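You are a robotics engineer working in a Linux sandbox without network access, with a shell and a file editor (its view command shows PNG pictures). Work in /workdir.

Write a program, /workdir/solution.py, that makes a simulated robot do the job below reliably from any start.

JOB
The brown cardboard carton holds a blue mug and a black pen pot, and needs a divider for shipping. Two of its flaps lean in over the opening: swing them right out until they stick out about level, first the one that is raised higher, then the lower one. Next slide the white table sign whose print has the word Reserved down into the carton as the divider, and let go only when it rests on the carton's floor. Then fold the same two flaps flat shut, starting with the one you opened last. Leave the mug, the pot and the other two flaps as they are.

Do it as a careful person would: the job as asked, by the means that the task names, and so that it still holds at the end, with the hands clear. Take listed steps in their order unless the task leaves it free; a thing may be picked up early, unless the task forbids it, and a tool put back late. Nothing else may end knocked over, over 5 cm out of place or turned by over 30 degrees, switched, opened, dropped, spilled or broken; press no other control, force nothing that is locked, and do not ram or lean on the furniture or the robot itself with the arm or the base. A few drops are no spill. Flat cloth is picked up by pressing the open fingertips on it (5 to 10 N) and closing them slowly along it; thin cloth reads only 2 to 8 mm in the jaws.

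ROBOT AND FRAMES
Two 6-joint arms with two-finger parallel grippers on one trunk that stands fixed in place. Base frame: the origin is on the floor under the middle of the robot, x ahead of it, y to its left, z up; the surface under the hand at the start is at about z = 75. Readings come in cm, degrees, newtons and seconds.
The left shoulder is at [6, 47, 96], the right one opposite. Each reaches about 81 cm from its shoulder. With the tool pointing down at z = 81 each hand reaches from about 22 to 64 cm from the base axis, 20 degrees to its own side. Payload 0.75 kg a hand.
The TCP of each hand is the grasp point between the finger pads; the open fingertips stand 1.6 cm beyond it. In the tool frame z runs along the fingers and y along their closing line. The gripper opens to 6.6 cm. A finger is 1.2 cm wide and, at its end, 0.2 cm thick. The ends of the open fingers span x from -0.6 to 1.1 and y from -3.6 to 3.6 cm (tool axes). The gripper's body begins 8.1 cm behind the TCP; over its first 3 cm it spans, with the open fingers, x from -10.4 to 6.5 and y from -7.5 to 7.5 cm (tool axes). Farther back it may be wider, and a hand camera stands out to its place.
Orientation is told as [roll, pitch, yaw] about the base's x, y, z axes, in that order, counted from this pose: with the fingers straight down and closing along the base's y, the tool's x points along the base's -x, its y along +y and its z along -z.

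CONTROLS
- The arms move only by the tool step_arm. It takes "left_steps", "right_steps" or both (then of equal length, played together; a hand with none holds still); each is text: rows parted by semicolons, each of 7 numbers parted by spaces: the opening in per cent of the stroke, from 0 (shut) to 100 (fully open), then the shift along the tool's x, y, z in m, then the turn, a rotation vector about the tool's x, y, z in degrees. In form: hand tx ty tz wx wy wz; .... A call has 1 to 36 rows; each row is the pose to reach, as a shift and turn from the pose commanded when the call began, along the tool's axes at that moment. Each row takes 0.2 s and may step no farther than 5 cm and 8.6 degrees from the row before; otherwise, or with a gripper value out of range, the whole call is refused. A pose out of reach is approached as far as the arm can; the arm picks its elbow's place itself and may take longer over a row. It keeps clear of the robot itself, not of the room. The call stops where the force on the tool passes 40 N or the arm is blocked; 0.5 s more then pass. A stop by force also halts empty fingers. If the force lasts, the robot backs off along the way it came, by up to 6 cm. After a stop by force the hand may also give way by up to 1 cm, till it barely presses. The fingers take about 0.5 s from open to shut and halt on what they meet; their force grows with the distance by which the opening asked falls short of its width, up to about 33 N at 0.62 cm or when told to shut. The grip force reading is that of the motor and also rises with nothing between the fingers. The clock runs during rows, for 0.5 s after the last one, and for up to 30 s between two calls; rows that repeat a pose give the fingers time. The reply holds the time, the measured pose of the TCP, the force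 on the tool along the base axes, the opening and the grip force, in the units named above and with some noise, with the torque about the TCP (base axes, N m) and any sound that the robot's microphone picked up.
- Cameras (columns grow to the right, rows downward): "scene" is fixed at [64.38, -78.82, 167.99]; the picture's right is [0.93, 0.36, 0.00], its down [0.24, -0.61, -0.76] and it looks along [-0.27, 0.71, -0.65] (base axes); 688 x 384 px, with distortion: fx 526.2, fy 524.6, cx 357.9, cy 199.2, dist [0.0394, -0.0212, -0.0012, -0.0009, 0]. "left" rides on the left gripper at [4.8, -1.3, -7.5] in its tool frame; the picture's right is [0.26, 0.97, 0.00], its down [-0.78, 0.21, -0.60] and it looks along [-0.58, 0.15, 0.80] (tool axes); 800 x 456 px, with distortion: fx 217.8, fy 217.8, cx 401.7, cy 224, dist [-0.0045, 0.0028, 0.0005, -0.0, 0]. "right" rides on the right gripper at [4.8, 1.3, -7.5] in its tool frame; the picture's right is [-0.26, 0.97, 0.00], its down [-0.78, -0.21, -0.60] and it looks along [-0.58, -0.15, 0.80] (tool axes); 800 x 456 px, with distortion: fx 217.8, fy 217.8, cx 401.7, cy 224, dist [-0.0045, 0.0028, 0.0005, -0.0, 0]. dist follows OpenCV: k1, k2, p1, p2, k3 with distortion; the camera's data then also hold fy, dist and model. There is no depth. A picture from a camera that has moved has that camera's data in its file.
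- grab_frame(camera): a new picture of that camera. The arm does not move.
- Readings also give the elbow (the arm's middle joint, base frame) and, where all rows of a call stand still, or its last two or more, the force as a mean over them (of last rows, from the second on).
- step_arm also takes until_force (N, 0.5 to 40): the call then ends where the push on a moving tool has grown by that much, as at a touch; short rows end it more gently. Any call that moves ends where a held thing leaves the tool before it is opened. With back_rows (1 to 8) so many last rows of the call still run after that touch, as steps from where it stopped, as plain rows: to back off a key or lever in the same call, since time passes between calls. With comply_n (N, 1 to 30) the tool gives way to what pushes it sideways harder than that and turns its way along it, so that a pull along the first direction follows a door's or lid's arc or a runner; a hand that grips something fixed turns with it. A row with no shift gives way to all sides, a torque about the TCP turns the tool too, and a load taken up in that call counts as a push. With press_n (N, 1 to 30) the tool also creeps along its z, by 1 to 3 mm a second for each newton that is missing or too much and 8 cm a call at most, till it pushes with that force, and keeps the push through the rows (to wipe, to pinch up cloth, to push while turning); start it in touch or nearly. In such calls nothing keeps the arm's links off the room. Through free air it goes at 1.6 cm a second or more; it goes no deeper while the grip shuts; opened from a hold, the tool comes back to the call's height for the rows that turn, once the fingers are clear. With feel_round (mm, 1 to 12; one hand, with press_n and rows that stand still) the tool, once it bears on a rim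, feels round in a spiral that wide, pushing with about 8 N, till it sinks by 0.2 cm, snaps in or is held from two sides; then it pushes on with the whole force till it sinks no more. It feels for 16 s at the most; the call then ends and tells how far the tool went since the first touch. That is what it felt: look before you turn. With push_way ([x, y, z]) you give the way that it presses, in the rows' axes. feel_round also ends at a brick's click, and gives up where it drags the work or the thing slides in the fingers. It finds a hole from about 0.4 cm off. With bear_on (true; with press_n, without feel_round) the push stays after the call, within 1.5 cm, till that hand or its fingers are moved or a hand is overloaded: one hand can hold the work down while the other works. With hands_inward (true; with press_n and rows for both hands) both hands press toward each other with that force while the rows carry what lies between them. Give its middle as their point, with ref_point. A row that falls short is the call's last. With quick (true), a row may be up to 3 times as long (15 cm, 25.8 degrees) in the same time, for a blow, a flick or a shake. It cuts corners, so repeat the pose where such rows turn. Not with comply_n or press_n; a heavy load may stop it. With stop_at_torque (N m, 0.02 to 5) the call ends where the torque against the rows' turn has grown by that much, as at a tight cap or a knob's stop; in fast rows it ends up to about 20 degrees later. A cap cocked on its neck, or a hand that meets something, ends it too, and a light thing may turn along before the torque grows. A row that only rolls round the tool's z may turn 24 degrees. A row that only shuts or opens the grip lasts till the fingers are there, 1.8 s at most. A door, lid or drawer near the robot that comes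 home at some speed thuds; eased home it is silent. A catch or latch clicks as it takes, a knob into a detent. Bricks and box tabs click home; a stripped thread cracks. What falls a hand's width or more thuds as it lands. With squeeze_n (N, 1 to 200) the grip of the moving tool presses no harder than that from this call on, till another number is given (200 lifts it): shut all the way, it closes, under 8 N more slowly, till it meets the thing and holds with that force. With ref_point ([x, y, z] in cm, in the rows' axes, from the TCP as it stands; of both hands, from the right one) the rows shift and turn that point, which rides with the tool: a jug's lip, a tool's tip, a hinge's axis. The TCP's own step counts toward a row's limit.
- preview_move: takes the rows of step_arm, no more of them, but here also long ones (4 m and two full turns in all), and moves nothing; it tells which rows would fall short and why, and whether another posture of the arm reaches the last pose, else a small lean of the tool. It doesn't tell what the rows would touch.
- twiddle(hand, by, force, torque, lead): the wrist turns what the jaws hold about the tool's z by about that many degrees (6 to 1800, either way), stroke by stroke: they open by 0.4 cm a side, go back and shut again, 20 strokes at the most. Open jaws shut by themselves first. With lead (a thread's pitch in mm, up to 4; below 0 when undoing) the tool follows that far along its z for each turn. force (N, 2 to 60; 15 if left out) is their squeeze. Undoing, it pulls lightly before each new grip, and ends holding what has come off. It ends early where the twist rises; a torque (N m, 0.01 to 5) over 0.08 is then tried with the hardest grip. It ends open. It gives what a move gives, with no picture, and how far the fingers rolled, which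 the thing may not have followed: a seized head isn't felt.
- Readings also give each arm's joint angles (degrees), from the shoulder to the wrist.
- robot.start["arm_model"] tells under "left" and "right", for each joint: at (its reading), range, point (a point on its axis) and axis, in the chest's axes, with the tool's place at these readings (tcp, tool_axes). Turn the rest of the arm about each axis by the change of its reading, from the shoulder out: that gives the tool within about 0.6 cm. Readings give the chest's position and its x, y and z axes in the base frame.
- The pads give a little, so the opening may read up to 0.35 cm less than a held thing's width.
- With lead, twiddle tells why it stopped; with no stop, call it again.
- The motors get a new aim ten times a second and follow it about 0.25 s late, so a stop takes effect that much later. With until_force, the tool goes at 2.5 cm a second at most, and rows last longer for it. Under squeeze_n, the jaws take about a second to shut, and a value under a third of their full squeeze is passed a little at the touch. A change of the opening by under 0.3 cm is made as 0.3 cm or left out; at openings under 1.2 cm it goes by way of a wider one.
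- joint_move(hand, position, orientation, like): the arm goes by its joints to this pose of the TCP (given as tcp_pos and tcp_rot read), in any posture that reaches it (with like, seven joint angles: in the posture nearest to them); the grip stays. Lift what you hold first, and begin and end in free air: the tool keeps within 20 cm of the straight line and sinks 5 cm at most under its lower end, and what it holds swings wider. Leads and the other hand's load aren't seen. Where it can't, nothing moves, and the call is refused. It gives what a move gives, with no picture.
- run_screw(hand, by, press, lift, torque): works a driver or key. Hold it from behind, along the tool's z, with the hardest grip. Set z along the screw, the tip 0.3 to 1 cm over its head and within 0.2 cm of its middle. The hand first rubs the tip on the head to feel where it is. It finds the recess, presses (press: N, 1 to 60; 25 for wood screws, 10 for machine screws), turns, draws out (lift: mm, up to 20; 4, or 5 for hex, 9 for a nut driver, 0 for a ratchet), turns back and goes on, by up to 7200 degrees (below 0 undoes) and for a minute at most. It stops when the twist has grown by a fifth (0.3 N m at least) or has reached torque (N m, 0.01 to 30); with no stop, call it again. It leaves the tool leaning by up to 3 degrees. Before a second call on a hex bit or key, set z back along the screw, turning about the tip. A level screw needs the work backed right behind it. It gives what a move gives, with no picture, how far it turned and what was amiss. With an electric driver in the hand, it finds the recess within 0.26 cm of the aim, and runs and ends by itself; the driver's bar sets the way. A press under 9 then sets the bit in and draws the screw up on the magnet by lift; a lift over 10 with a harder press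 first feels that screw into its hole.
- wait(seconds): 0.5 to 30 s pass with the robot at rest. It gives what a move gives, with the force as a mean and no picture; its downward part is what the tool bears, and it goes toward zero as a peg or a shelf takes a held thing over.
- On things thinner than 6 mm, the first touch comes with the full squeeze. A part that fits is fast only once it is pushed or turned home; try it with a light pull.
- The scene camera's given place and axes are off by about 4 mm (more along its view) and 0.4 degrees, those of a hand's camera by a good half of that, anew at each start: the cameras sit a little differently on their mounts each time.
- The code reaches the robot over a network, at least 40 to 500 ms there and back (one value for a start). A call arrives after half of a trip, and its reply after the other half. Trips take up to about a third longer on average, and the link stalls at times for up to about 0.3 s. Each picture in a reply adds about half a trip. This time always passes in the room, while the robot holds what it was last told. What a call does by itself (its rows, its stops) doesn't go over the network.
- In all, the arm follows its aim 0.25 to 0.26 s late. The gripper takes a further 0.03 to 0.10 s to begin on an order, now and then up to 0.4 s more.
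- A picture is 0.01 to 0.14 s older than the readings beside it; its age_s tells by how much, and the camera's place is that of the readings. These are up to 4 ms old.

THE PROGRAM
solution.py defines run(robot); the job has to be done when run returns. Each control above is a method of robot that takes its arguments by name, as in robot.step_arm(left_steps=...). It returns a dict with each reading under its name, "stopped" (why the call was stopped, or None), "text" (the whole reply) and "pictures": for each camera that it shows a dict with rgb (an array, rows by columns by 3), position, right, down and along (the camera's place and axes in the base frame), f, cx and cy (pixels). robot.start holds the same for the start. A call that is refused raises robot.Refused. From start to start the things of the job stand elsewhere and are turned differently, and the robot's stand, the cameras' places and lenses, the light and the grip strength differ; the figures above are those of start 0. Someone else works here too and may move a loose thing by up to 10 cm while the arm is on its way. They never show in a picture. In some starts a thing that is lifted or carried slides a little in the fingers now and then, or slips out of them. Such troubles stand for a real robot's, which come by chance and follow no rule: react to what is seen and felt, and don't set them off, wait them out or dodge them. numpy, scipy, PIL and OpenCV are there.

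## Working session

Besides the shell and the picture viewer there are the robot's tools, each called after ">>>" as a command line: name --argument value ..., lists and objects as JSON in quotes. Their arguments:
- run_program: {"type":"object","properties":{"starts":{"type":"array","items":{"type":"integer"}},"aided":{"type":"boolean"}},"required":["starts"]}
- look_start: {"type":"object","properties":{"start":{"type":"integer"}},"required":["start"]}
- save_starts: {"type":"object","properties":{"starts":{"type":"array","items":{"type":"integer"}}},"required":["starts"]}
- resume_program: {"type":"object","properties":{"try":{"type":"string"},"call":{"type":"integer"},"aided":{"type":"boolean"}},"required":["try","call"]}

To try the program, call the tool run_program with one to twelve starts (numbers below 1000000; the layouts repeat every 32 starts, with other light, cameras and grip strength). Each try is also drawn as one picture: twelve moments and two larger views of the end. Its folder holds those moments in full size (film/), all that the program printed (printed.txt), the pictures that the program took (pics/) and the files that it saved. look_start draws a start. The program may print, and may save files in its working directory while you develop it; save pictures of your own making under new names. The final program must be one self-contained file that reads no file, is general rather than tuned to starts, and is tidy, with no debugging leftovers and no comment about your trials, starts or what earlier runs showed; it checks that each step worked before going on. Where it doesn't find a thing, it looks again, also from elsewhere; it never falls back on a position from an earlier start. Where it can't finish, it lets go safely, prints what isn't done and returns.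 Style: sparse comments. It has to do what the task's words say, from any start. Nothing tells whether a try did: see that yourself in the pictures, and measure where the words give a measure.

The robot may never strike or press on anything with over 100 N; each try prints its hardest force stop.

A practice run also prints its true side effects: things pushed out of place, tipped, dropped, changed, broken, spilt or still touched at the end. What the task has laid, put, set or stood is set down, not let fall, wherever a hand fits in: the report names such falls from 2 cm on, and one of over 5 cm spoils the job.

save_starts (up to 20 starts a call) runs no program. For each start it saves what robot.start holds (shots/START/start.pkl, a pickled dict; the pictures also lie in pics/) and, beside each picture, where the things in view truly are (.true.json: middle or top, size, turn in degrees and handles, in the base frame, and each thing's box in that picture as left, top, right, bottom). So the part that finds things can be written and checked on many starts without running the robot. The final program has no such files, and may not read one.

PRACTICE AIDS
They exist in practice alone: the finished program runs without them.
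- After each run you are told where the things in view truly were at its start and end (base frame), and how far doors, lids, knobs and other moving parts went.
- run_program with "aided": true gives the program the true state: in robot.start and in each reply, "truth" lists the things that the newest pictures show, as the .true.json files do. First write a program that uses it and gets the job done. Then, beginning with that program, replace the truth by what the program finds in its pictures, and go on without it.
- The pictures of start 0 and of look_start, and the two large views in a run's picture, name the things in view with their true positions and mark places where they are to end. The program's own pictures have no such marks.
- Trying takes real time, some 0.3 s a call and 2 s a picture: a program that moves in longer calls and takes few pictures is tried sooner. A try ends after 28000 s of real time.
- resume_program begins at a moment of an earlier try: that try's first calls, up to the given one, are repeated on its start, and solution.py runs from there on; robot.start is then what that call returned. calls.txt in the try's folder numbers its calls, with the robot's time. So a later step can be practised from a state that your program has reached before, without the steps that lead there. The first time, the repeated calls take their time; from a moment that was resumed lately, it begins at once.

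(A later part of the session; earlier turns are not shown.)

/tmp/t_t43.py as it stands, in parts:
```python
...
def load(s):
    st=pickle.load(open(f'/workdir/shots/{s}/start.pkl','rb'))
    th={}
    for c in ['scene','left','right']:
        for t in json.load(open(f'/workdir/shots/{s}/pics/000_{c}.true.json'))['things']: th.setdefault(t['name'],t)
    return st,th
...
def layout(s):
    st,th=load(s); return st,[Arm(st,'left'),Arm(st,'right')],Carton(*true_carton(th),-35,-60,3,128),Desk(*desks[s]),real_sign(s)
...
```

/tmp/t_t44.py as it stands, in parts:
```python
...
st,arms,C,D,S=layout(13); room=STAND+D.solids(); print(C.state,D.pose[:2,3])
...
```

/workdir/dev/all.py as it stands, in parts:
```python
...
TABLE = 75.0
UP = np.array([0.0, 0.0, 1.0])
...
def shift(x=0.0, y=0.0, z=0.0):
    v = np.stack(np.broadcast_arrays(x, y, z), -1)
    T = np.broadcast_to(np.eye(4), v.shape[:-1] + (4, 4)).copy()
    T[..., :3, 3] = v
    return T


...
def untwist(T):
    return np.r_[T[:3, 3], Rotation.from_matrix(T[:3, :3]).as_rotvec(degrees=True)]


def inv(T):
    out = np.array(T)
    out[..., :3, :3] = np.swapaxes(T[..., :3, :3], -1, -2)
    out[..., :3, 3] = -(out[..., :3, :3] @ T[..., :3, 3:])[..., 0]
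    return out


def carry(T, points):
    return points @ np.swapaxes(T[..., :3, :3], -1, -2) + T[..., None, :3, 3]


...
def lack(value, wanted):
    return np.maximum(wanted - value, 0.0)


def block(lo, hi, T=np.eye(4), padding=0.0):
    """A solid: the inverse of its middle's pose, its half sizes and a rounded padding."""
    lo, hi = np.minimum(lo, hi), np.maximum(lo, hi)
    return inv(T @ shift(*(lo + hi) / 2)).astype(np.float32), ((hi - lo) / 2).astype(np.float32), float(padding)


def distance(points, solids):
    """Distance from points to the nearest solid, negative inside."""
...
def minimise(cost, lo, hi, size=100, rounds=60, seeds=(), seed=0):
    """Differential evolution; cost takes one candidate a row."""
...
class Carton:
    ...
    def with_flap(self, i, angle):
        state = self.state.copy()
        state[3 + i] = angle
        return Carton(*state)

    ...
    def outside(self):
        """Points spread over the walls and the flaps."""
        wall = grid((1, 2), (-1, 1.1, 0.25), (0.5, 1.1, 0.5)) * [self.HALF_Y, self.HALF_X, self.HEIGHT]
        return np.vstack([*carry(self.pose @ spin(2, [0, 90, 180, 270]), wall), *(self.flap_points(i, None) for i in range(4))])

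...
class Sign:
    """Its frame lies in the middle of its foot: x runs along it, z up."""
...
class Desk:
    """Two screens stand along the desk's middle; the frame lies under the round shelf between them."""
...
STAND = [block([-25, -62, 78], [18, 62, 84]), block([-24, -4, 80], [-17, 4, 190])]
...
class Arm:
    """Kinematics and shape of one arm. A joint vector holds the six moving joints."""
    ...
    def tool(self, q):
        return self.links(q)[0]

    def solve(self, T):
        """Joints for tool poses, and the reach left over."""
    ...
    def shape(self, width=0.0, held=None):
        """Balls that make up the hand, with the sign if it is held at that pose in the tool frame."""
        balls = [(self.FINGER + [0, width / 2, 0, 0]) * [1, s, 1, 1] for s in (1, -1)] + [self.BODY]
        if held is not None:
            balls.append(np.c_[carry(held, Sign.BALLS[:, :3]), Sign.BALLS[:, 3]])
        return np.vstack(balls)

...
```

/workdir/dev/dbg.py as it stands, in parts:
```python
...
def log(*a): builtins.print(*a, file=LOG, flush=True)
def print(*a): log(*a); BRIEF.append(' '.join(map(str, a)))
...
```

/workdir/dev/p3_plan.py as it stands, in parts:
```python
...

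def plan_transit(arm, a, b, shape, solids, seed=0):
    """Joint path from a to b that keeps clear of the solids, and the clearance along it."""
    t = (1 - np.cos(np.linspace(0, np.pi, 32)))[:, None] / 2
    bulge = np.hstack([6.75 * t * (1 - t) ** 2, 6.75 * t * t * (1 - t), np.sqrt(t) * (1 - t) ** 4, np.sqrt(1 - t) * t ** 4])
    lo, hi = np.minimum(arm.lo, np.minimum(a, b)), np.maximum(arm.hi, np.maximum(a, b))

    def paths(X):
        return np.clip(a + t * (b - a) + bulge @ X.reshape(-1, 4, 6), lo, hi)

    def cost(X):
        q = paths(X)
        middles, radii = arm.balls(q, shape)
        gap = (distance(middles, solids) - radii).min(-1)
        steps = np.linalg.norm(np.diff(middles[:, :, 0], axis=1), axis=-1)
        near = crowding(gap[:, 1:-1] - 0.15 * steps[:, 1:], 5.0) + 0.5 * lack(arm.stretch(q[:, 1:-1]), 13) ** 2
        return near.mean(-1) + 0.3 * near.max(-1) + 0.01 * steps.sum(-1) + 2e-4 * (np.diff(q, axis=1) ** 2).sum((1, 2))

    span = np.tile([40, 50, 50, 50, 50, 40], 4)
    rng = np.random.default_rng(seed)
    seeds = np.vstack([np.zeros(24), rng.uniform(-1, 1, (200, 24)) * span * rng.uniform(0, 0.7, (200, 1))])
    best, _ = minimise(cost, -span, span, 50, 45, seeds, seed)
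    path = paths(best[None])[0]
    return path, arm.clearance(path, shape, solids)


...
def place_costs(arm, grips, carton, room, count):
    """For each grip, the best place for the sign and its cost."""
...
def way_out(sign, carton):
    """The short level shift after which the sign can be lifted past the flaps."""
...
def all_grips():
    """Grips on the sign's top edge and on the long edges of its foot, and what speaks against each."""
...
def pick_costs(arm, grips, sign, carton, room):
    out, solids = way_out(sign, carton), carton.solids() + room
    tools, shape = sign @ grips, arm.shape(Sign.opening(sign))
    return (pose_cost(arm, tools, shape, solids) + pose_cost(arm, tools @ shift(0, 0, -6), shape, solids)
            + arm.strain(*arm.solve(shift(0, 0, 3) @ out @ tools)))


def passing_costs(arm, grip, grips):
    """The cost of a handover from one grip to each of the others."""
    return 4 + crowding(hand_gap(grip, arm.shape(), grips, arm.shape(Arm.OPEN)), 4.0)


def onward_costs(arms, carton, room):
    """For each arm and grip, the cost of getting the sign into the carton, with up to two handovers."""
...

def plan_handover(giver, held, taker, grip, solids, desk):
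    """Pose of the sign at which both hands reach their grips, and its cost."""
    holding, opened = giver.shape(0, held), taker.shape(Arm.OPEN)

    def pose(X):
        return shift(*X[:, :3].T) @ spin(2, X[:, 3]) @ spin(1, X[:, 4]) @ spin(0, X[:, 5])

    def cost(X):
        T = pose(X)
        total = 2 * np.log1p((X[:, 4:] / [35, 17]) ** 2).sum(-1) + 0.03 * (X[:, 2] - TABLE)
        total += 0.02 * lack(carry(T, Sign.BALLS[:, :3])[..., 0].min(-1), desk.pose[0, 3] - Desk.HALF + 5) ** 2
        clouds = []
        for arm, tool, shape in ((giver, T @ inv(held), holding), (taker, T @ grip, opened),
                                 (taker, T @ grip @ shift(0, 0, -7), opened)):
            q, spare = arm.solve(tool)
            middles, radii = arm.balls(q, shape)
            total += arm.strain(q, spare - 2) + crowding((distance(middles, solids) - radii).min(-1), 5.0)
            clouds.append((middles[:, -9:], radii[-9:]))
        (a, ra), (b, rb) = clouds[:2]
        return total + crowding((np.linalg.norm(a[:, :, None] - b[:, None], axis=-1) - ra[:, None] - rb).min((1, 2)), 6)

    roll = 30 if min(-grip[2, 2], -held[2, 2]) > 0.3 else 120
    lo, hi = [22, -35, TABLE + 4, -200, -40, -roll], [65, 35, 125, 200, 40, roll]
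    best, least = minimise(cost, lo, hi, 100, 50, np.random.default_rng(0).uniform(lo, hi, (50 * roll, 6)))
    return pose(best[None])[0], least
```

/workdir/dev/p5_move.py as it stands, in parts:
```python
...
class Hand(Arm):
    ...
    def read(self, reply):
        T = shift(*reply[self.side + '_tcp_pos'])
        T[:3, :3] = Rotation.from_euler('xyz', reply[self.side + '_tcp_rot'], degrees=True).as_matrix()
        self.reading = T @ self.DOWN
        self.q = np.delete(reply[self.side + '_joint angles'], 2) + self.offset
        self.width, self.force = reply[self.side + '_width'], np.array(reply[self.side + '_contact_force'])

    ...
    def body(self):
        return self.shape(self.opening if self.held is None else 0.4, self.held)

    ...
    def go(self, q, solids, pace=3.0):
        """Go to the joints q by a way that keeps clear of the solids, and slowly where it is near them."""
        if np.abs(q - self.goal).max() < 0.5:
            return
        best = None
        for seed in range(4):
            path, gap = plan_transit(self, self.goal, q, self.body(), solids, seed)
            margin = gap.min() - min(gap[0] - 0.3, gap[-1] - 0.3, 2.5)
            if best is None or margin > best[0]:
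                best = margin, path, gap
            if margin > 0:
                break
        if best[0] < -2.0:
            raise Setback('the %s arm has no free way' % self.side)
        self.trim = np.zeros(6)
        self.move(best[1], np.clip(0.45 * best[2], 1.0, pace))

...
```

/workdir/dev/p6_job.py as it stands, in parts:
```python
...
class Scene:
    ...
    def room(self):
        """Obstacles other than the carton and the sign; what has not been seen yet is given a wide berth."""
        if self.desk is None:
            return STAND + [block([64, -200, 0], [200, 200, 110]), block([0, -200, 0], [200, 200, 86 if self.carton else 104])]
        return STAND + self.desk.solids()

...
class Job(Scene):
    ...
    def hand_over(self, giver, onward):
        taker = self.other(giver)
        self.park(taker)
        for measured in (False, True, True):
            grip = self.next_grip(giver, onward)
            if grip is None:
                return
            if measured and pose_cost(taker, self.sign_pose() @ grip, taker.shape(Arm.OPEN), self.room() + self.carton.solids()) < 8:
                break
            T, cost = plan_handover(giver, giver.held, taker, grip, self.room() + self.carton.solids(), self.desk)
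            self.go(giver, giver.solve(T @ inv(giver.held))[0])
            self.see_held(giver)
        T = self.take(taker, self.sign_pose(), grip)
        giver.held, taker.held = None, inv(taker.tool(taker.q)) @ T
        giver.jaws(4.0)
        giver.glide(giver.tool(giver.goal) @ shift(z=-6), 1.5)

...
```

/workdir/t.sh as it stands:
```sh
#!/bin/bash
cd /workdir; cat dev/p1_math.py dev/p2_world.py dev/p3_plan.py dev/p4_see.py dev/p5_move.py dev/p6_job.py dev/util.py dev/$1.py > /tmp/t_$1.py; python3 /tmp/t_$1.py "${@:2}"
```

>>> run_program --starts '[50,51,54,55,58,59]' --aided true

```text
start 50: the program ran to its end; ended at 746 s after 227 calls; force stops 0; side effects: sign is still touched; sign was dropped, not set down; picture: runs/020_start50/film.png
truly, at the start (base frame, cm): carton near flap middle [40.8, -21.5, 94.0], turned to -35.1 degrees (shut -90.0, open 104.0); carton far flap middle [58.1, -14.2, 91.9], turned to -60.2 degrees (shut -90.0, open 72.0); table sign middle [46.7, 25.1, 80.4], turned 111.0 degrees; carton room flap middle [42.9, 0.2, 85.0], turned to 128.2 degrees (shut -90.0, open 128.0); carton wall flap middle [56.1, -30.9, 96.6], turned to 3.0 degrees (shut -90.0, open 3.0); mug middle [48.3, -8.0, 80.1], turned 23.0 degrees; open carton middle [50.4, -17.5, 82.0], turned -67.0 degrees; pen pot middle [54.1, -26.2, 80.3], turned -67.0 degrees
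truly, at the end (base frame, cm): carton near flap middle [28.9, -26.5, 86.0], turned to 111.8 degrees (shut -90.0, open 104.0); carton far flap middle [67.3, -11.0, 86.5], turned to 106.7 degrees (shut -90.0, open 72.0); table sign middle [26.3, -11.0, 87.8], turned 0.0 degrees; carton top [48.0, -18.8, 75.4], turned -68.0 degrees; carton wall flap middle [53.5, -32.4, 96.6], turned to 3.4 degrees (shut -90.0, open 3.0); place card middle [30.0, -53.8, 75.1], turned -85.0 degrees
truly, parts that move: carton near flap turns from -90 (shut) to 104 (open) degrees: -35.1 at the start, -35.1 to 111.8 on the way, 111.8 at the end; carton far flap turns from -90 (shut) to 72 (open) degrees: -60.2 at the start, -60.5 to 106.7 on the way, 106.7 at the end; carton room flap turns from -90 (shut) to 128 (open) degrees: 128.2 at the start, 128.2 to 150 on the way, 150 at the end; carton wall flap turns from -90 (shut) to 3 (open) degrees: 3 at the start, 3 to 3.4 on the way, 3.4 at the end; back leaf of the table 9 card turns from 0 (shut) to 180 (open) degrees: -0 at the start, -0 to -0 on the way, -0 at the end; right cable flap turns from 0 (shut) to 100 (open) degrees: -0 at the start, -0 to -0 on the way, -0 at the end
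slide | f0>46 | slide | f0>98 | f1>103 | pick | DROP at 117 in carton frame [ -14.   -8.   19.   -3.   -1. -180.] -> [-34.    7.7   1.4] tilt 103 | hand_over | Setback: the left arm was stopped: DROPPED. | pick | DROP at 158 in carton frame [ -16.   -7.   21.   12.   16. -119.] -> [-15.7 -17.4  13. ] tilt 76 | hand_over | Setback: the left arm was stopped: DROPPED. | Not done (the sign was not found): standing the sign in the carton, shutting the flaps, sliding the carton back. | 227 calls 746 s, 501 MB, cpu 289 s

start 51: the program ran to its end; ended at 705 s after 241 calls; force stops 0; side effects: none; picture: runs/020_start51/film.png
truly, at the start (base frame, cm): carton near flap middle [64.8, -17.2, 94.0], turned to -35.1 degrees (shut -90.0, open 104.0); carton far flap middle [54.0, -1.8, 91.9], turned to -60.2 degrees (shut -90.0, open 72.0); table sign middle [43.7, 23.8, 80.4], turned 109.0 degrees; carton room flap middle [43.1, -19.8, 85.0], turned to 128.2 degrees (shut -90.0, open 128.0); mug middle [50.0, -12.7, 80.1], turned 125.0 degrees; open carton middle [58.8, -8.7, 82.0], turned 35.0 degrees
truly, at the end (base frame, cm): carton near flap middle [63.2, -14.6, 88.5], turned to -90.0 degrees (shut -90.0, open 104.0); carton far flap middle [54.9, -2.1, 88.5], turned to -90.0 degrees (shut -90.0, open 72.0); table sign middle [60.8, -9.3, 80.8], turned 125.0 degrees; place card middle [30.0, -56.3, 75.1], turned -85.0 degrees
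truly, parts that move: carton near flap turns from -90 (shut) to 104 (open) degrees: -35.1 at the start, -90 to 98.8 on the way, -90 at the end; carton far flap turns from -90 (shut) to 72 (open) degrees: -60.2 at the start, -90 to 97.8 on the way, -90 at the end; carton room flap turns from -90 (shut) to 128 (open) degrees: 128.2 at the start, 128.2 to 129.7 on the way, 129.7 at the end; carton wall flap turns from -90 (shut) to 3 (open) degrees: 3 at the start, 3 to 3.5 on the way, 3.5 at the end; back leaf of the table 9 card turns from 0 (shut) to 180 (open) degrees: -0 at the start, -0 to -0 on the way, -0 at the end; right cable flap turns from 0 (shut) to 100 (open) degrees: -0 at the start, -0 to -0 on the way, -0 at the end
slide | f0>95 | f1>96 | DROP at 95 in carton frame [10. 38.  1.  0.  0. 71.] -> [ 8.4 35.   5.4] tilt 1 | pick | Setback: the left arm was stopped: DROPPED. | DROP at 109 in carton frame [ 28.  33.  33. -35.   8. 106.] -> [30.5 27.6  1.4] tilt 103 | set_down | Setback: the left arm was stopped: DROPPED. | pick | hand_over | hand_over | set_down | f1>-89 | f0>-90 | slide | 241 calls 705 s, 486 MB, cpu 210 s

start 54: the program ran to its end; ended at 835 s after 282 calls; force stops 0; side effects: sign was dropped, not set down; picture: runs/020_start54/film.png
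truly, at the start (base frame, cm): carton near flap middle [37.5, -13.4, 94.0], turned to -35.1 degrees (shut -90.0, open 104.0); carton far flap middle [55.9, -17.3, 91.9], turned to -60.2 degrees (shut -90.0, open 72.0); table sign middle [32.6, 19.3, 80.4], turned 67.0 degrees; carton wall flap middle [44.7, -29.8, 96.6], turned to 3.0 degrees (shut -90.0, open 3.0); pen pot middle [45.7, -24.9, 80.3], turned -102.0 degrees; carton room flap middle [51.7, 3.2, 85.0], turned to 128.2 degrees (shut -90.0, open 128.0); open carton middle [47.7, -15.6, 82.0], turned -102.0 degrees; mug middle [51.4, -6.7, 80.1], turned -12.0 degrees; place card middle [30.0, -53.6, 75.1], turned -85.0 degrees
truly, at the end (base frame, cm): carton near flap middle [41.9, -15.1, 88.5], turned to -90.0 degrees (shut -90.0, open 104.0); carton far flap middle [56.7, -17.2, 88.5], turned to -90.0 degrees (shut -90.0, open 72.0); table sign middle [49.2, -15.5, 80.8], turned 174.0 degrees; carton wall flap middle [47.3, -30.6, 96.6], turned to 3.0 degrees (shut -90.0, open 3.0); place card middle [30.0, -53.6, 75.1], turned -85.0 degrees
truly, parts that move: carton near flap turns from -90 (shut) to 104 (open) degrees: -35.1 at the start, -90 to 100 on the way, -90 at the end; carton far flap turns from -90 (shut) to 72 (open) degrees: -60.2 at the start, -90 to 100.7 on the way, -90 at the end; carton wall flap turns from -90 (shut) to 3 (open) degrees: 3 at the start, 2.9 to 3 on the way, 3 at the end; carton room flap turns from -90 (shut) to 128 (open) degrees: 128.2 at the start, 128.2 to 129.9 on the way, 129.9 at the end
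f0>98 | f1>73 | f1>101 | pick | DROP at 104 in carton frame [ -2.   1.  21.  -6. -44. 122.] -> [1.7 3.7 5.8] tilt 0 | set_down | Setback: the right arm was stopped: DROPPED. | pick | DROP at 159 in carton frame [ -1.  -3.  37.  12.  48. -93.] -> [-1.7 -0.7  5.8] tilt 0 | set_down | Setback: the right arm was stopped: DROPPED. | pick | set_down | f1>33 | f1>7 | f1>-90 | f0>-89 | 282 calls 835 s, 486 MB, cpu 341 s

start 55: the program ran to its end; ended at 520 s after 203 calls; force stops 0; side effects: sign was dropped, not set down; picture: runs/020_start55/film.png
truly, at the start (base frame, cm): carton near flap middle [52.9, -10.8, 94.0], turned to -35.1 degrees (shut -90.0, open 104.0); carton far flap middle [52.9, 8.0, 91.9], turned to -60.2 degrees (shut -90.0, open 72.0); table sign middle [43.4, 32.7, 80.4], turned 152.0 degrees; carton room flap middle [33.7, -0.5, 85.0], turned to 128.2 degrees (shut -90.0, open 128.0); ink pad middle [41.4, -77.0, 75.6], turned -90.0 degrees; rubber stamp middle [48.0, -62.0, 78.9], turned -90.0 degrees; ink pad lid middle [48.9, -77.0, 75.5], turned to 178.0 degrees (shut 0.0, open 178.0); place card middle [40.0, -56.5, 75.1], turned -92.0 degrees; mug middle [43.4, 1.4, 80.1], turned 90.0 degrees; blue pen cap middle [35.0, -93.1, 75.6], turned -110.0 degrees; pen middle [40.4, -95.1, 75.5], turned -110.0 degrees; open carton middle [52.9, -0.4, 82.0], turned 0.0 degrees; black marker pen cap middle [43.7, -100.9, 76.0], turned 100.0 degrees; carton wall flap middle [67.4, -0.3, 96.6], turned to 3.0 degrees (shut -90.0, open 3.0); place card middle [40.0, -39.5, 75.1], turned -85.0 degrees; marker pen middle [48.9, -100.0, 75.9], turned 100.0 degrees
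truly, at the end (base frame, cm): carton near flap middle [53.0, -21.5, 87.8], turned to 95.7 degrees (shut -90.0, open 104.0); carton far flap middle [52.9, 17.3, 82.6], turned to 150.0 degrees (shut -90.0, open 72.0); table sign middle [71.4, 37.2, 76.4], turned 90.0 degrees; carton top [52.9, -0.4, 75.4], turned 0.0 degrees
truly, parts that move: carton near flap turns from -90 (shut) to 104 (open) degrees: -35.1 at the start, -35.1 to 95.7 on the way, 95.7 at the end; carton far flap turns from -90 (shut) to 72 (open) degrees: -60.2 at the start, -60.4 to 150 on the way, 150 at the end; carton room flap turns from -90 (shut) to 128 (open) degrees: 128.2 at the start, 128.2 to 128.4 on the way, 128.4 at the end; ink pad lid turns from 0 (shut) to 178 (open) degrees: 178 at the start, 178 to 178 on the way, 178 at the end; carton wall flap turns from -90 (shut) to 3 (open) degrees: 3 at the start, 3 to 3 on the way, 3 at the end; back leaf of the table 9 card turns from 0 (shut) to 180 (open) degrees: -0 at the start, -0 to -0 on the way, -0 at the end; right cable flap turns from 0 (shut) to 100 (open) degrees: -0 at the start, -0 to -0 on the way, -0 at the end
f0>95 | f1>98 | pick | DROP at 98 in carton frame [ -3.  24.  19. -11. -11. 114.] -> [ 7.5 35.8  1.4] tilt 103 | set_down | Setback: the left arm was stopped: DROPPED. | pick | DROP at 137 in carton frame [10. 36. 23. 54. 37. 94.] -> [18.1 37.7  1.4] tilt 103 | hand_over | Setback: the left arm was stopped: DROPPED. | pick | Setback: no hand gets at the sign. | pick | Setback: no hand gets at the sign. | pick | Setback: no hand gets at the sign. | pick | Setback: no hand gets at the sign. | Not done (it went wrong again and again): standing the sign in the carton, shutting the flaps, sliding the carton back.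 | 203 calls 520 s, 486 MB, cpu 195 s

start 58: the program ran to its end; ended at 543 s after 182 calls; force stops 0; side effects: sign is still touched; carton flap far is still touched; sign was dropped, not set down; picture: runs/020_start58/film.png
truly, at the start (base frame, cm): carton near flap middle [56.7, -19.1, 94.0], turned to -35.1 degrees (shut -90.0, open 104.0); carton far flap middle [39.5, -11.7, 91.9], turned to -60.2 degrees (shut -90.0, open 72.0); table sign middle [34.7, 28.4, 80.4], turned 28.0 degrees; carton wall flap middle [53.0, -1.7, 96.6], turned to 3.0 degrees (shut -90.0, open 3.0); carton room flap middle [39.6, -32.6, 85.0], turned to 128.2 degrees (shut -90.0, open 128.0); open carton middle [47.2, -15.0, 82.0], turned 67.0 degrees
truly, at the end (base frame, cm): carton near flap middle [62.3, -21.2, 86.8], turned to 104.6 degrees (shut -90.0, open 104.0); carton far flap middle [23.9, -5.4, 86.0], turned to 111.7 degrees (shut -90.0, open 72.0); table sign middle [14.9, 3.8, 85.0], turned 69.0 degrees; carton top [43.0, -13.2, 75.4], turned 68.0 degrees; carton room flap middle [35.8, -30.7, 84.7], turned to 132.4 degrees (shut -90.0, open 128.0); place card middle [30.0, -45.8, 75.1], turned -85.0 degrees; place card middle [30.0, -62.8, 75.1], turned -92.0 degrees
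truly, parts that move: carton near flap turns from -90 (shut) to 104 (open) degrees: -35.1 at the start, -35.2 to 104.6 on the way, 104.6 at the end; carton far flap turns from -90 (shut) to 72 (open) degrees: -60.2 at the start, -60.7 to 111.7 on the way, 111.7 at the end; carton wall flap turns from -90 (shut) to 3 (open) degrees: 3 at the start, 2.8 to 3 on the way, 3 at the end; carton room flap turns from -90 (shut) to 128 (open) degrees: 128.2 at the start, 128.2 to 132.4 on the way, 132.4 at the end; back leaf of the table 9 card turns from 0 (shut) to 180 (open) degrees: -0 at the start, -0 to -0 on the way, -0 at the end; back leaf of the table 8 card turns from 0 (shut) to 180 (open) degrees: -0 at the start, -0 to -0 on the way, -0 at the end; ink pad lid turns from 0 (shut) to 178 (open) degrees: 178 at the start, 178 to 178 on the way, 178 at the end
slide | f0>99 | f1>99 | pick | Setback: the sign does not show under the hand. | pick | DROP at 114 in carton frame [  4.  22.  26.  -1. -18.  21.] -> [ 4.9 33.2 10. ] tilt 90 | hand_over | Setback: the left arm was stopped: DROPPED. | Not done (the sign was not found): standing the sign in the carton, shutting the flaps, sliding the carton back. | 182 calls 543 s, 496 MB, cpu 253 s

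start 59: the program ran to its end; ended at 523 s after 167 calls; force stops 0; side effects: sign on the floor; sign was dropped, not set down; picture: runs/020_start59/film.png
truly, at the start (base frame, cm): carton near flap middle [64.0, -24.6, 94.0], turned to -35.1 degrees (shut -90.0, open 104.0); carton far flap middle [53.2, -9.2, 91.9], turned to -60.2 degrees (shut -90.0, open 72.0); table sign middle [54.4, 27.5, 80.4], turned 7.0 degrees; carton room flap middle [42.3, -27.1, 85.0], turned to 128.2 degrees (shut -90.0, open 128.0); mug middle [49.2, -20.1, 80.1], turned 125.0 degrees; carton wall flap middle [69.9, -7.7, 96.6], turned to 3.0 degrees (shut -90.0, open 3.0)
truly, at the end (base frame, cm): carton near flap middle [68.7, -30.8, 87.6], turned to 97.5 degrees (shut -90.0, open 104.0); carton far flap middle [45.4, 1.6, 83.4], turned to 138.7 degrees (shut -90.0, open 72.0); table sign middle [40.5, -4.7, 1.4], turned 178.0 degrees; place card middle [30.4, -54.0, 75.1], turned -85.0 degrees; back leaf of the table 9 card middle [30.4, -54.0, 75.0], turned to -0.0 degrees (shut 0.0, open 180.0); carton room flap middle [40.8, -24.9, 85.0], turned to 128.6 degrees (shut -90.0, open 128.0)
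truly, parts that move: carton near flap turns from -90 (shut) to 104 (open) degrees: -35.1 at the start, -35.2 to 97.5 on the way, 97.5 at the end; carton far flap turns from -90 (shut) to 72 (open) degrees: -60.2 at the start, -60.2 to 138.7 on the way, 138.7 at the end; carton room flap turns from -90 (shut) to 128 (open) degrees: 128.2 at the start, 128.2 to 128.6 on the way, 128.6 at the end; carton wall flap turns from -90 (shut) to 3 (open) degrees: 3 at the start, 3 to 3 on the way, 3 at the end; back leaf of the table 9 card turns from 0 (shut) to 180 (open) degrees: -0 at the start, -0 to -0 on the way, -0 at the end; back leaf of the table 8 card turns from 0 (shut) to 180 (open) degrees: -0 at the start, -0 to -0 on the way, -0 at the end
slide | f0>98 | f1>97 | pick | DROP at 98 in carton frame [  -7.   21.   20.   -2.   -2. -106.] -> [ -7.9  16.7 -73.6] tilt 103 | hand_over | Setback: the left arm was stopped: DROPPED. | Not done (the sign was not found): standing the sign in the carton, shutting the flaps, sliding the carton back. | 167 calls 523 s, 486 MB, cpu 231 s
```

```bash
cd /workdir && grep -v "^        \(track\|place_costs\|orient\|plan_\|room\)" runs/020_start54/log.txt | cut -c1-250 | sed -e 's/ C \[[^]]*\]//' | sed -n 1,100p | awk 'NR<=8 || NR>=20' | cut -c1-200 | head -90
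```

```text
   6   19s find_carton()  dC [ 0.1  0.1 -0. ] true [-35.1, -60.2, 3.0, 128.2] [17s 209MB]
  30  106s calibrate()  dC [ 0.3 -0.1  0.4] true [-35.1, -60.2, 3.0, 128.2] [1s 486MB]
     offsets [array([ 0.4,  0.2, -0.1, -1.4, -0.2,  0.9]), array([ 0.5,  0. ,  0.1, -1.9, -0.1, -1.8])] scene [-0.   0.1 -0.1 -0.1 -0.1 -0.2] 7
  36  119s find_desk()  dC [ 0.3 -0.1  0.4] true [-35.1, -60.2, 3.0, 128.2] [18s 486MB]
     desk [ 80.2 -46.7]
        fit_sign [33.  19.4 75.   0.   0.  67. ] share 0.83 left [1.2 1.3 0.  0.1 0.1 1.3]
        fit_sign [33.1 19.5 75.  -0.  -0.  66.4] share 0.92 left [0.5 0.5 0.  0.1 0.1 1.1]
        fit_sign [33.  19.1 75.  -0.  -0.  66.8] share 0.88 left [0.3 0.3 0.  0.1 0.1 0.8]
        word_match 0.61
  87  289s inspect_sign(0,)  dC [ 0.  -0.1  0.2] true [98.3, 99.2, 3.0, 128.4] [13s 486MB]
  87  289s see_sign()  dC [ 0.  -0.1  0.2] true [98.3, 99.2, 3.0, 128.4] dS [ 0.4 -0.3 -0. ] yaw 0 tilt 0/0 [13s 486MB]
        edge_aside 0.20 0.20
  93  302s take()  dC [ 0.  -0.1  0.2] true [98.3, 99.2, 3.0, 128.4] dS [ 0.3 -0.2 -0. ] yaw 0 tilt 0/0 [11s 486MB]
  96  305s pick()  dC [ 0.  -0.1  0.2] true [98.3, 99.2, 3.0, 128.4] dS [ 0.2 -0.2 -0. ] yaw 0 tilt 1/1 [15s 486MB]
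        fit_sign [32.9 19.1 77.2 -1.1  0.1 66.5] share 0.88 left [0.4 0.3 0.4 0.9 1.  0.8]
 100  312s see_held()  dC [ 0.  -0.1  0.2] true [98.3, 99.2, 3.0, 128.4] dS [ 0.3  0.1 -0.2] yaw -1 tilt 1/1 [13s 486MB]
DROP at 104 in carton frame [ -2.   1.  21.  -6. -44. 122.] -> [1.7 3.7 5.8] tilt 0
 105  327s set_down() raised dC [ 0.1 -0.   0.2] true [98.3, 99.3, 2.9, 128.4] dS [-4.1  6.1 19.5] yaw 81 tilt 36/0 [14s 486MB]
Setback: the right arm was stopped: DROPPED.
 109  332s see_carton()  dC [0.1 0.  0.3] true [98.3, 99.3, 2.9, 128.4] [6s 486MB]
 115  345s inspect_sign(0,)  dC [0.1 0.  0.3] true [98.3, 99.3, 2.9, 128.4] [16s 486MB]
        fit_sign [  44.6  -58.1   77.4  -11.  -136.1  108.3] share 0.13 left [0.5 0.6 0.  0.1 0.1 3.3]
        fit_sign [ 42.8 -54.8  77.4 -75.3 -83.7  66.5] share 0.00 left [2.  2.  0.1 0.1 0.1 6. ]
        fit_sign [  44.6  -58.2   77.4  -10.8 -136.2  108.3] share 0.14 left [0.5 0.6 0.  0.1 0.1 3.3]
        fit_sign [ 43.3 -55.5  77.4 -77.5 -80.5  64.1] share 0.35 left [0.7 0.3 0.  0.1 0.1 1.4]
        fit_sign [ 42.8 -56.   77.4 -75.3 -83.7  66.5] share 0.00 left [2.  2.  0.1 0.1 0.1 6. ]
        fit_sign [56.  -0.8 75.   0.   0.  66. ] share 0.00 left [2.  2.  0.1 0.1 0.1 6. ]
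        fit_sign [ 49.5 -17.2  75.   -0.   -0.  127. ] share 0.72 left [0.7 0.7 0.  0.1 0.1 1.2]
        fit_sign [ 51.8 -18.5  75.    0.   -0.  126.9] share 0.87 left [0.5 0.6 0.  0.1 0.1 1. ]
        fit_sign [ 51.8 -18.5  75.    0.    0.  126.8] share 0.87 left [0.5 0.6 0.  0.1 0.1 1. ]
        word_match 0.60
 138  410s inspect_sign(1,)  dC [0.1 0.  0.3] true [98.3, 99.3, 2.9, 128.4] [12s 486MB]
 138  410s find_sign()  dC [0.1 0.  0.3] true [98.3, 99.3, 2.9, 128.4] [110s 486MB]
 138  410s see_sign()  dC [0.1 0.  0.3] true [98.3, 99.3, 2.9, 128.4] dS [ 0.8 -0.3 -0.4] yaw -0 tilt 0/0 [126s 486MB]
 138  410s recover()  dC [0.1 0.  0.3] true [98.3, 99.3, 2.9, 128.4] dS [ 0.8 -0.3 -0.4] yaw -0 tilt 0/0 [132s 486MB]
        fit_sign [ 51.7 -18.7  75.    0.    0.  126.4] share 0.84 left [0.5 0.6 0.  0.1 0.1 1.1]
        fit_sign [ 51.7 -18.7  75.    0.    0.  126.4] share 0.85 left [0.5 0.6 0.  0.1 0.1 1.1]
        word_match 0.59
 142  419s inspect_sign(0,)  dC [0.1 0.  0.3] true [98.3, 99.3, 2.9, 128.4] [9s 486MB]
 142  419s see_sign()  dC [0.1 0.  0.3] true [98.3, 99.3, 2.9, 128.4] dS [ 0.7 -0.5 -0.4] yaw -1 tilt 0/0 [9s 486MB]
        edge_aside 0.30 0.39
 148  433s take()  dC [0.1 0.  0.3] true [98.4, 99.3, 2.9, 128.5] dS [ 0.7 -0.6 -0.4] yaw -1 tilt 0/0 [13s 486MB]
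 151  437s pick()  dC [-0.1  0.1 -0.2] true [98.4, 99.3, 2.9, 128.5] dS [ 0.5 -0.7 -0.3] yaw 1 tilt 1/2 [19s 486MB]
        fit_sign [ 52.  -20.6  77.9   2.3  -1.2 126.1] share 0.83 left [0.6 0.4 0.5 1.3 1.1 1.1]
 155  446s see_held()  dC [-0.2  0.2 -0.4] true [98.6, 99.5, 2.9, 128.7] dS [-0.2  0.1 -0.2] yaw 1 tilt 2/2 [20s 486MB]
!! 158 step_arm ['heard: thud']
DROP at 159 in carton frame [ -1.  -3.  37.  12.  48. -93.] -> [-1.7 -0.7  5.8] tilt 0
 160  464s set_down() raised dC [-0.6  0.3 -1.6] true [98.9, 99.9, 2.9, 128.9] dS [-6.1 -0.7 35.3] yaw 25 tilt 44/0 [14s 486MB]
Setback: the right arm was stopped: DROPPED.
 164  470s see_carton()  dC [0.  0.  0.4] true [98.9, 99.9, 2.9, 128.9] [11s 486MB]
        fit_sign [ 47.8 -14.4  75.    0.    0.  126.4] share 0.71 left [0.6 0.5 0.  0.1 0.1 0.9]
        fit_sign [ 47.5 -13.7  75.   -0.    0.  127.2] share 0.70 left [0.5 0.5 0.  0.1 0.1 0.9]
        word_match 0.58
        fit_sign [ 48.4 -14.8  75.    0.   -0.  126.4] share 0.87 left [0.6 0.6 0.  0.1 0.1 1. ]
        fit_sign [ 47.5 -13.6  75.    0.   -0.  126.8] share 0.82 left [0.4 0.4 0.  0.1 0.1 0.7]
        word_match 0.58
 173  495s inspect_sign(0,)  dC [0.  0.  0.4] true [98.9, 99.9, 2.9, 128.9] [29s 486MB]
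 173  495s see_sign()  dC [0.  0.  0.4] true [98.9, 99.9, 2.9, 128.9] dS [ 0.1  0.3 -0.4] yaw 1 tilt 0/0 [29s 486MB]
 173  495s recover()  dC [0.  0.  0.4] true [98.9, 99.9, 2.9, 128.9] dS [ 0.1  0.3 -0.4] yaw 1 tilt 0/0 [40s 486MB]
        fit_sign [ 48.7 -14.9  75.    0.   -0.  126.5] share 0.87 left [0.5 0.5 0.  0.1 0.1 1. ]
        fit_sign [ 48.2 -14.2  75.    0.    0.  126.3] share 0.85 left [0.5 0.5 0.  0.1 0.1 1. ]
        word_match 0.59
 177  505s inspect_sign(0,)  dC [0.  0.  0.4] true [98.9, 99.9, 2.9, 128.9] [12s 486MB]
 177  505s see_sign()  dC [0.  0.  0.4] true [98.9, 99.9, 2.9, 128.9] dS [ 0.8 -0.3 -0.4] yaw 0 tilt 0/0 [12s 486MB]
        edge_aside 0.40 0.45
 184  525s take()  dC [0.  0.  0.4] true [98.9, 99.9, 2.9, 128.9] dS [ 0.6 -0.4 -0.4] yaw -1 tilt 0/0 [11s 486MB]
 187  531s pick()  dC [-0.4  0.2 -0.6] true [99.0, 100.0, 2.9, 129.0] dS [ 0.3 -0.7 -0.4] yaw -0 tilt 1/2 [24s 486MB]
        fit_sign [ 54.2 -21.4  77.3   1.1   1.4 125.6] share 0.68 left [0.7 0.4 0.6 1.1 1.2 1. ]
        fit_sign [ 53.9 -20.5  78.2  -0.5   2.8 123.1] share 0.79 left [0.6 0.4 0.5 1.3 1.  1. ]
 195  548s see_held()  dC [-0.6  0.2 -0.9] true [99.4, 100.3, 3.0, 129.2] dS [ 0.2 -0.3 -0.2] yaw -3 tilt 2/1 [29s 486MB]
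        edge_aside 0.00 0.42
 215  590s set_down()  dC [-0.9  0.3 -1.9] true [99.7, 100.7, 3.0, 129.5] dS [-0.7 -0.5 -0.4] yaw -4 tilt 0/0 [40s 486MB]
 231  656s see_carton(1,)  dC [-0.  -0.   0.3] true [99.8, 32.2, 3.0, 129.5] dS [-0.8 -0.5 -0.4] yaw -4 tilt 0/0 [18s 486MB]
 231  656s stroke(1, -92)  dC [-0.  -0.   0.3] true [99.8, 32.2, 3.0, 129.5] dS [-0.8 -0.5 -0.4] yaw -4 tilt 0/0 [98s 486MB]
 246  718s see_carton(1,)  dC [ 0.2 -0.   0. ] true [99.8, 8.9, 3.0, 129.6] dS [-0.8 -0.5 -0.4] yaw -4 tilt 0/0 [18s 486MB]
 246  718s stroke(1, -92)  dC [ 0.2 -0.   0. ] true [99.8, 8.9, 3.0, 129.6] dS [-0.8 -0.5 -0.4] yaw -4 tilt 0/0 [91s 486MB]
 262  762s see_carton(1,)  dC [ 0.4 -0.1  0.1] true [100.0, -90.0, 3.0, 129.7] dS [-0.8 -0.5 -0.4] yaw -4 tilt 0/0 [17s 486MB]
 262  762s stroke(1, -92)  dC [ 0.4 -0.1  0.1] true [100.0, -90.0, 3.0, 129.7] dS [-0.8 -0.5 -0.4] yaw -4 tilt 0/0 [49s 486MB]
!! 273 step_arm ['heard: thud']
 281  823s see_carton(0,)  dC [ 0.2 -0.1  0.1] true [-90.0, -90.0, 3.0, 129.9] dS [-0.8 -0.5 -0.4] yaw -4 tilt 0/0 [18s 486MB]
 281  823s stroke(0, -92)  dC [ 0.2 -0.1  0.1] true [-90.0, -90.0, 3.0, 129.9] dS [-0.8 -0.5 -0.4] yaw -4 tilt 0/0 [68s 486MB]
```

```bash
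cd /workdir && cat > dev/t44.py <<'E'
for d in sorted(glob.glob('runs/0*/log.pkl')):
    if int(d[5:8])<10: continue
    try: V,E=pickle.load(open(d,'rb'))
    except Exception as e: continue
    last={}; out=[]
    picked=False
    for e in E:
        if e['name']=='take': picked=True
        for k,t in e['truth'].items():
            if 'centre' not in t: continue
            c=np.array(t['centre'])
            if k=='table sign' and not picked and k in last and np.linalg.norm(c-last[k])>1: out.append((e['n'],e['name'],k,c-last[k]))
            if k=='open carton' and k in last and np.linalg.norm(c-last[k])>1.5 and e['name'] not in('see_carton',): out.append((e['n'],e['name'],k,c-last[k]))
            last[k]=c
    # slide in fingers: sign pose relative to the tool between events
    if out: print(d[5:-8],out)
E
./t.sh t44; cat runs/017_start13/film/*.json 2>/dev/null | head -0; ls runs/017_start13/film | head -3; grep -il "someone\|slid" runs/*/printed.txt | head
```

```text
010_start0 [(95, 'grasp', 'table sign', array([ 1.6, -0.1,  0.1])), (99, 'pick', 'table sign', array([ 0.1, 10.7,  3.1])), (130, 'set_down', 'table sign', array([  1.9, -42.4,  -3.3]))]
010_start2 [(76, 'pick', 'table sign', array([0. , 0.2, 2.8])), (81, 'see_held', 'table sign', array([-17.6, -28.8,  11.5])), (109, 'set_down', 'table sign', array([ 25.8, -10.2, -13.6]))]
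010_start3 [(56, 'track_carton', 'open carton', array([6.4, 1.1, 0. ])), (90, 'pick', 'table sign', array([-0.2, -0.1,  2.8])), (108, 'set_down', 'table sign', array([ -1.7, -46.4,  -2.9]))]
010_start4 [(86, 'pick', 'table sign', array([0. , 6.3, 2.9])), (106, 'set_down', 'table sign', array([  2.1, -37.5,  -2.9]))]
010_start5 [(77, 'pick', 'table sign', array([1.7, 0.6, 2.8])), (82, 'see_held', 'table sign', array([-15.1, -28.9,  15.1])), (110, 'set_down', 'table sign', array([  7. , -10.6, -16.8]))]
010_start6 [(75, 'pick', 'table sign', array([3.7, 6.7, 2.7])), (80, 'see_held', 'table sign', array([-30.4, -24.3,   5.9])), (114, 'set_down', 'table sign', array([ 30.4, -16.2,  -7.6]))]
013_start8 [(29, 'see_carton', 'table sign', array([ 1.6, -1.7,  0. ])), (41, 'see_carton', 'table sign', array([ 1.6, -1.8,  0. ])), (53, 'see_carton', 'table sign', array([ 1.8, -1.9,  0. ]))]
00_0s.png
01_90s.png
02_208s.png
runs/011_start10/printed.txt
runs/011_start13/printed.txt
runs/011_start3/printed.txt
runs/011_start8/printed.txt
runs/014_start10/printed.txt
runs/014_start11/printed.txt
runs/014_start17/printed.txt
runs/014_start24/printed.txt
runs/014_start25/printed.txt
runs/014_start9/printed.txt
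```

```bash
cd /workdir && python3 - <<'E'
p='dev/p3_plan.py'; s=open(p).read()
s=s.replace('''def plan_transit(arm, a, b, shape, solids, seed=0):
    """Joint path from a to b that keeps clear of the solids, and the clearance along it."""''','''def plan_transit(arm, a, b, shape, solids, held=None, seed=0):
    """Joint path from a to b that keeps clear of the solids, and the clearance along it. A held sign stays low and upright."""''')
s=s.replace('''        return near.mean(-1) + 0.3 * near.max(-1) + 0.01 * steps.sum(-1) + 2e-4 * (np.diff(q, axis=1) ** 2).sum((1, 2))
''','''        toll = 0.01
        if held is not None:
            sign = arm.tool(q[:, 1:]) @ held
            toll += 0.002 * (sign[..., 2, 3] - TABLE) + 0.2 * (1 - sign[..., 2, 2])
        return near.mean(-1) + 0.3 * near.max(-1) + (toll * steps).sum(-1) + 2e-4 * (np.diff(q, axis=1) ** 2).sum((1, 2))
''')
s=s.replace("best, _ = minimise(cost, -span, span, 50, 45, seeds, seed)","best, _ = minimise(cost, -span, span, 50, 45 if held is None else 130, seeds, seed)")
s=s.replace('''def plan_handover(giver, held, taker, grip, solids, desk):
    """Pose of the sign at which both hands reach their grips, and its cost."""
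    holding, opened = giver.shape(0, held), taker.shape(Arm.OPEN)
''','''def plan_handover(giver, held, taker, grip, carton, desk):
    """Pose of the sign at which both hands reach their grips, if possible low over the bare desk, and its cost."""
    holding, opened = giver.shape(0, held), taker.shape(Arm.OPEN)
    solids, outline = STAND + desk.solids() + carton.solids(), carry(inv(carton.pose), carton.outside())
    above = [block(outline.min(0) - 99 * UP, outline.max(0) + 99 * UP, carton.pose)]
''')
s=s.replace('''.sum(-1) + 0.03 * (X[:, 2] - TABLE)
        total += 0.02 * lack(carry(T, Sign.BALLS[:, :3])[..., 0].min(-1), desk.pose[0, 3] - Desk.HALF + 5) ** 2
''','''.sum(-1) + 0.06 * (X[:, 2] - TABLE)
        points = carry(T, Sign.BALLS[:, :3])
        total += 0.02 * lack(points[..., 0].min(-1), desk.pose[0, 3] - Desk.HALF + 5) ** 2
        total += 0.3 * np.minimum(lack(distance(points, above), 3), 8).mean(-1)
''')
s=s.replace("lo, hi = [22, -35, TABLE + 4, -200, -40, -roll], [65, 35, 125, 200, 40, roll]","lo, hi = [22, -40, TABLE + 4, -200, -40, -roll], [65, 40, 125, 200, 40, roll]")
s=s.replace("best, least = minimise(cost, lo, hi, 100, 50, np.random.default_rng(0).uniform(lo, hi, (50 * roll, 6)))","best, least = minimise(cost, lo, hi, 100, 80, np.random.default_rng(0).uniform(lo, hi, (6000, 6)))")
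open(p,'w').write(s)
p='dev/p5_move.py'; s=open(p).read()
s=s.replace("plan_transit(self, self.goal, q, self.body(), solids, seed)","plan_transit(self, self.goal, q, self.body(), solids, self.held, seed)")
open(p,'w').write(s)
p='dev/p6_job.py'; s=open(p).read()
s=s.replace("plan_handover(giver, giver.held, taker, grip, self.room() + self.carton.solids(), self.desk)","plan_handover(giver, giver.held, taker, grip, self.carton, self.desk)")
open(p,'w').write(s)
E
cat > dev/t45.py <<'E'
def stats(arm,a,b,held,solids):
    out=[]
    for h in (None,held):
        t=time.time(); path,gap=plan_transit(arm,a,b,arm.shape(0.4,held),solids,h,0); S=arm.tool(path)@held
        out.append('z %.0f tilt %.0f len %.0f gap %.1f (%.0fs)'%(S[:,2,3].max()-75,np.degrees(np.arccos(S[:,2,2].min())),np.linalg.norm(np.diff(S[:,:3,3],axis=0),axis=1).sum(),gap[3:-3].min(),time.time()-t))
    return ' => '.join(out)
for s in eval(sys.argv[1]):
    st,arms,c,desk,sign=layout(s)
    if sign is None: continue
    c=c.with_flap(0,97).with_flap(1,97); room=STAND+desk.solids(); solids=room+c.solids()
    on=onward_costs(arms,c,room); grips,own=all_grips()
    cost=np.array([pick_costs(a,grips,sign,c,room) for a in arms])+on
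    w,b=np.unravel_index(cost.argmin(),cost.shape); arm=arms[w]; g=grips[b]
    T=shift(z=3)@way_out(sign,c)@sign
    pl,pc=place_costs(arm,g[None],c,room,500)
    passed=passing_costs(arm,g,grips)+on[1-w]
    print(s,arm.side,'cost %.1f'%cost.min(),end=' ')
    if passed.min()<pc[0]:
        g2=grips[passed.argmin()]; t=time.time()
        H,hc=plan_handover(arm,inv(g),arms[1-w],g2,c,desk)
        print('handover',untwist(H).round(),'in carton frame',(inv(c.pose)@H)[:3,3].round(),'%.1f (%.0fs)'%(hc,time.time()-t))
        print('    ',stats(arm,arm.solve(T@g)[0],arm.solve(H@g)[0],inv(g),solids))
        arm,g,T=arms[1-w],g2,H; pl,pc=place_costs(arm,g[None],c,room,500)
    else: print()
    print('    ',stats(arm,arm.solve(T@g)[0],arm.solve(shift(z=4)@pl[0]@g)[0],inv(g),solids))
E
export OMP_NUM_THREADS=1; (./t.sh t45 "[0,2,4,5,6,7,15,16]" > /tmp/a.txt &  sleep 1; ./t.sh t45 "[18,19,21,22,23,26,27,28]" > /tmp/b.txt; wait); cat /tmp/a.txt /tmp/b.txt
```

```text
0 left cost 0.7 
     z 25 tilt 13 len 76 gap 3.2 (1s) => z 20 tilt 10 len 67 gap 3.3 (4s)
2 left cost 9.9 handover [27. 19. 88.  3. -5. 75.] in carton frame [-31.  -5.  13.] 0.9 (1s)
     z 16 tilt 12 len 41 gap 5.1 (1s) => z 13 tilt 6 len 37 gap 4.8 (3s)
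     z 23 tilt 11 len 54 gap 2.9 (1s) => z 19 tilt 6 len 45 gap 2.9 (3s)
4 left cost 1.4 
     z 24 tilt 19 len 70 gap 3.1 (1s) => z 19 tilt 6 len 63 gap 3.2 (3s)
5 left cost 6.8 handover [ 25.  15.  96.  22.  18. -91.] in carton frame [ -4. -36.  21.] 2.6 (1s)
     z 22 tilt 25 len 39 gap 5.2 (1s) => z 21 tilt 25 len 34 gap 4.7 (3s)
     z 24 tilt 29 len 53 gap 2.9 (1s) => z 21 tilt 25 len 49 gap 3.0 (3s)
6 left cost 8.5 handover [26. 14. 80.  0.  0. 87.] in carton frame [-32.  17.   5.] 0.4 (1s)
     z 17 tilt 14 len 54 gap 5.0 (1s) => z 8 tilt 2 len 44 gap 4.6 (3s)
     z 22 tilt 17 len 58 gap 3.4 (1s) => z 19 tilt 9 len 54 gap 2.9 (3s)
7 left cost 8.1 handover [  37.   22.   92.   27.   16. -113.] in carton frame [-30.   0.  17.] 2.4 (1s)
     z 17 tilt 42 len 42 gap 5.6 (1s) => z 17 tilt 27 len 47 gap 5.1 (3s)
     z 25 tilt 27 len 50 gap 3.0 (1s) => z 20 tilt 26 len 43 gap 2.9 (3s)
15 left cost 8.5 handover [ 28.  22.  85.  14.  11. -90.] in carton frame [-11.  42.  10.] 1.3 (1s)
     z 19 tilt 16 len 53 gap 5.0 (1s) => z 10 tilt 16 len 46 gap 4.8 (3s)
     z 23 tilt 23 len 71 gap 3.1 (1s) => z 19 tilt 16 len 66 gap 3.0 (4s)
16 left cost 7.2 handover [  32.   12.   82.   16.    6. -138.] in carton frame [ 23. -24.   7.] 0.8 (1s)
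     z 13 tilt 27 len 46 gap 5.2 (1s) => z 8 tilt 13 len 35 gap 4.3 (3s)
     z 32 tilt 48 len 82 gap 3.3 (1s) => z 23 tilt 24 len 63 gap 2.8 (4s)
18 left cost 6.9 handover [ 26.  14.  82.  11. -12.  89.] in carton frame [-39. -10.   7.] 0.8 (1s)
     z 12 tilt 15 len 31 gap 5.1 (1s) => z 8 tilt 15 len 27 gap 4.9 (3s)
     z 24 tilt 21 len 65 gap 3.1 (2s) => z 20 tilt 15 len 57 gap 2.9 (3s)
19 left cost 25.7 
     z 27 tilt 16 len 76 gap 3.7 (1s) => z 19 tilt 6 len 67 gap 3.8 (3s)
21 left cost 0.3 
     z 25 tilt 13 len 77 gap 3.2 (1s) => z 20 tilt 6 len 70 gap 2.9 (4s)
22 right cost 4.2 
     z 22 tilt 15 len 66 gap 3.0 (1s) => z 19 tilt 7 len 59 gap 2.8 (3s)
23 left cost 4.5 
     z 24 tilt 19 len 69 gap 3.1 (1s) => z 19 tilt 9 len 63 gap 3.4 (3s)
26 left cost 6.8 handover [22.  6. 94.  5. -9. 90.] in carton frame [ 9. 31. 19.] 2.1 (1s)
     z 19 tilt 11 len 34 gap 5.3 (1s) => z 19 tilt 9 len 36 gap 4.9 (3s)
     z 25 tilt 11 len 50 gap 3.0 (1s) => z 19 tilt 9 len 44 gap 2.9 (3s)
27 left cost 9.5 handover [ 29.  16.  84.  12.   7. -90.] in carton frame [-5. 43.  9.] 1.0 (1s)
     z 12 tilt 20 len 37 gap 4.8 (1s) => z 9 tilt 13 len 31 gap 4.8 (3s)
     z 23 tilt 24 len 71 gap 4.1 (1s) => z 19 tilt 13 len 72 gap 3.1 (3s)
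28 left cost 0.9 
     z 24 tilt 13 len 74 gap 3.2 (1s) => z 19 tilt 8 len 66 gap 3.4 (3s)
```

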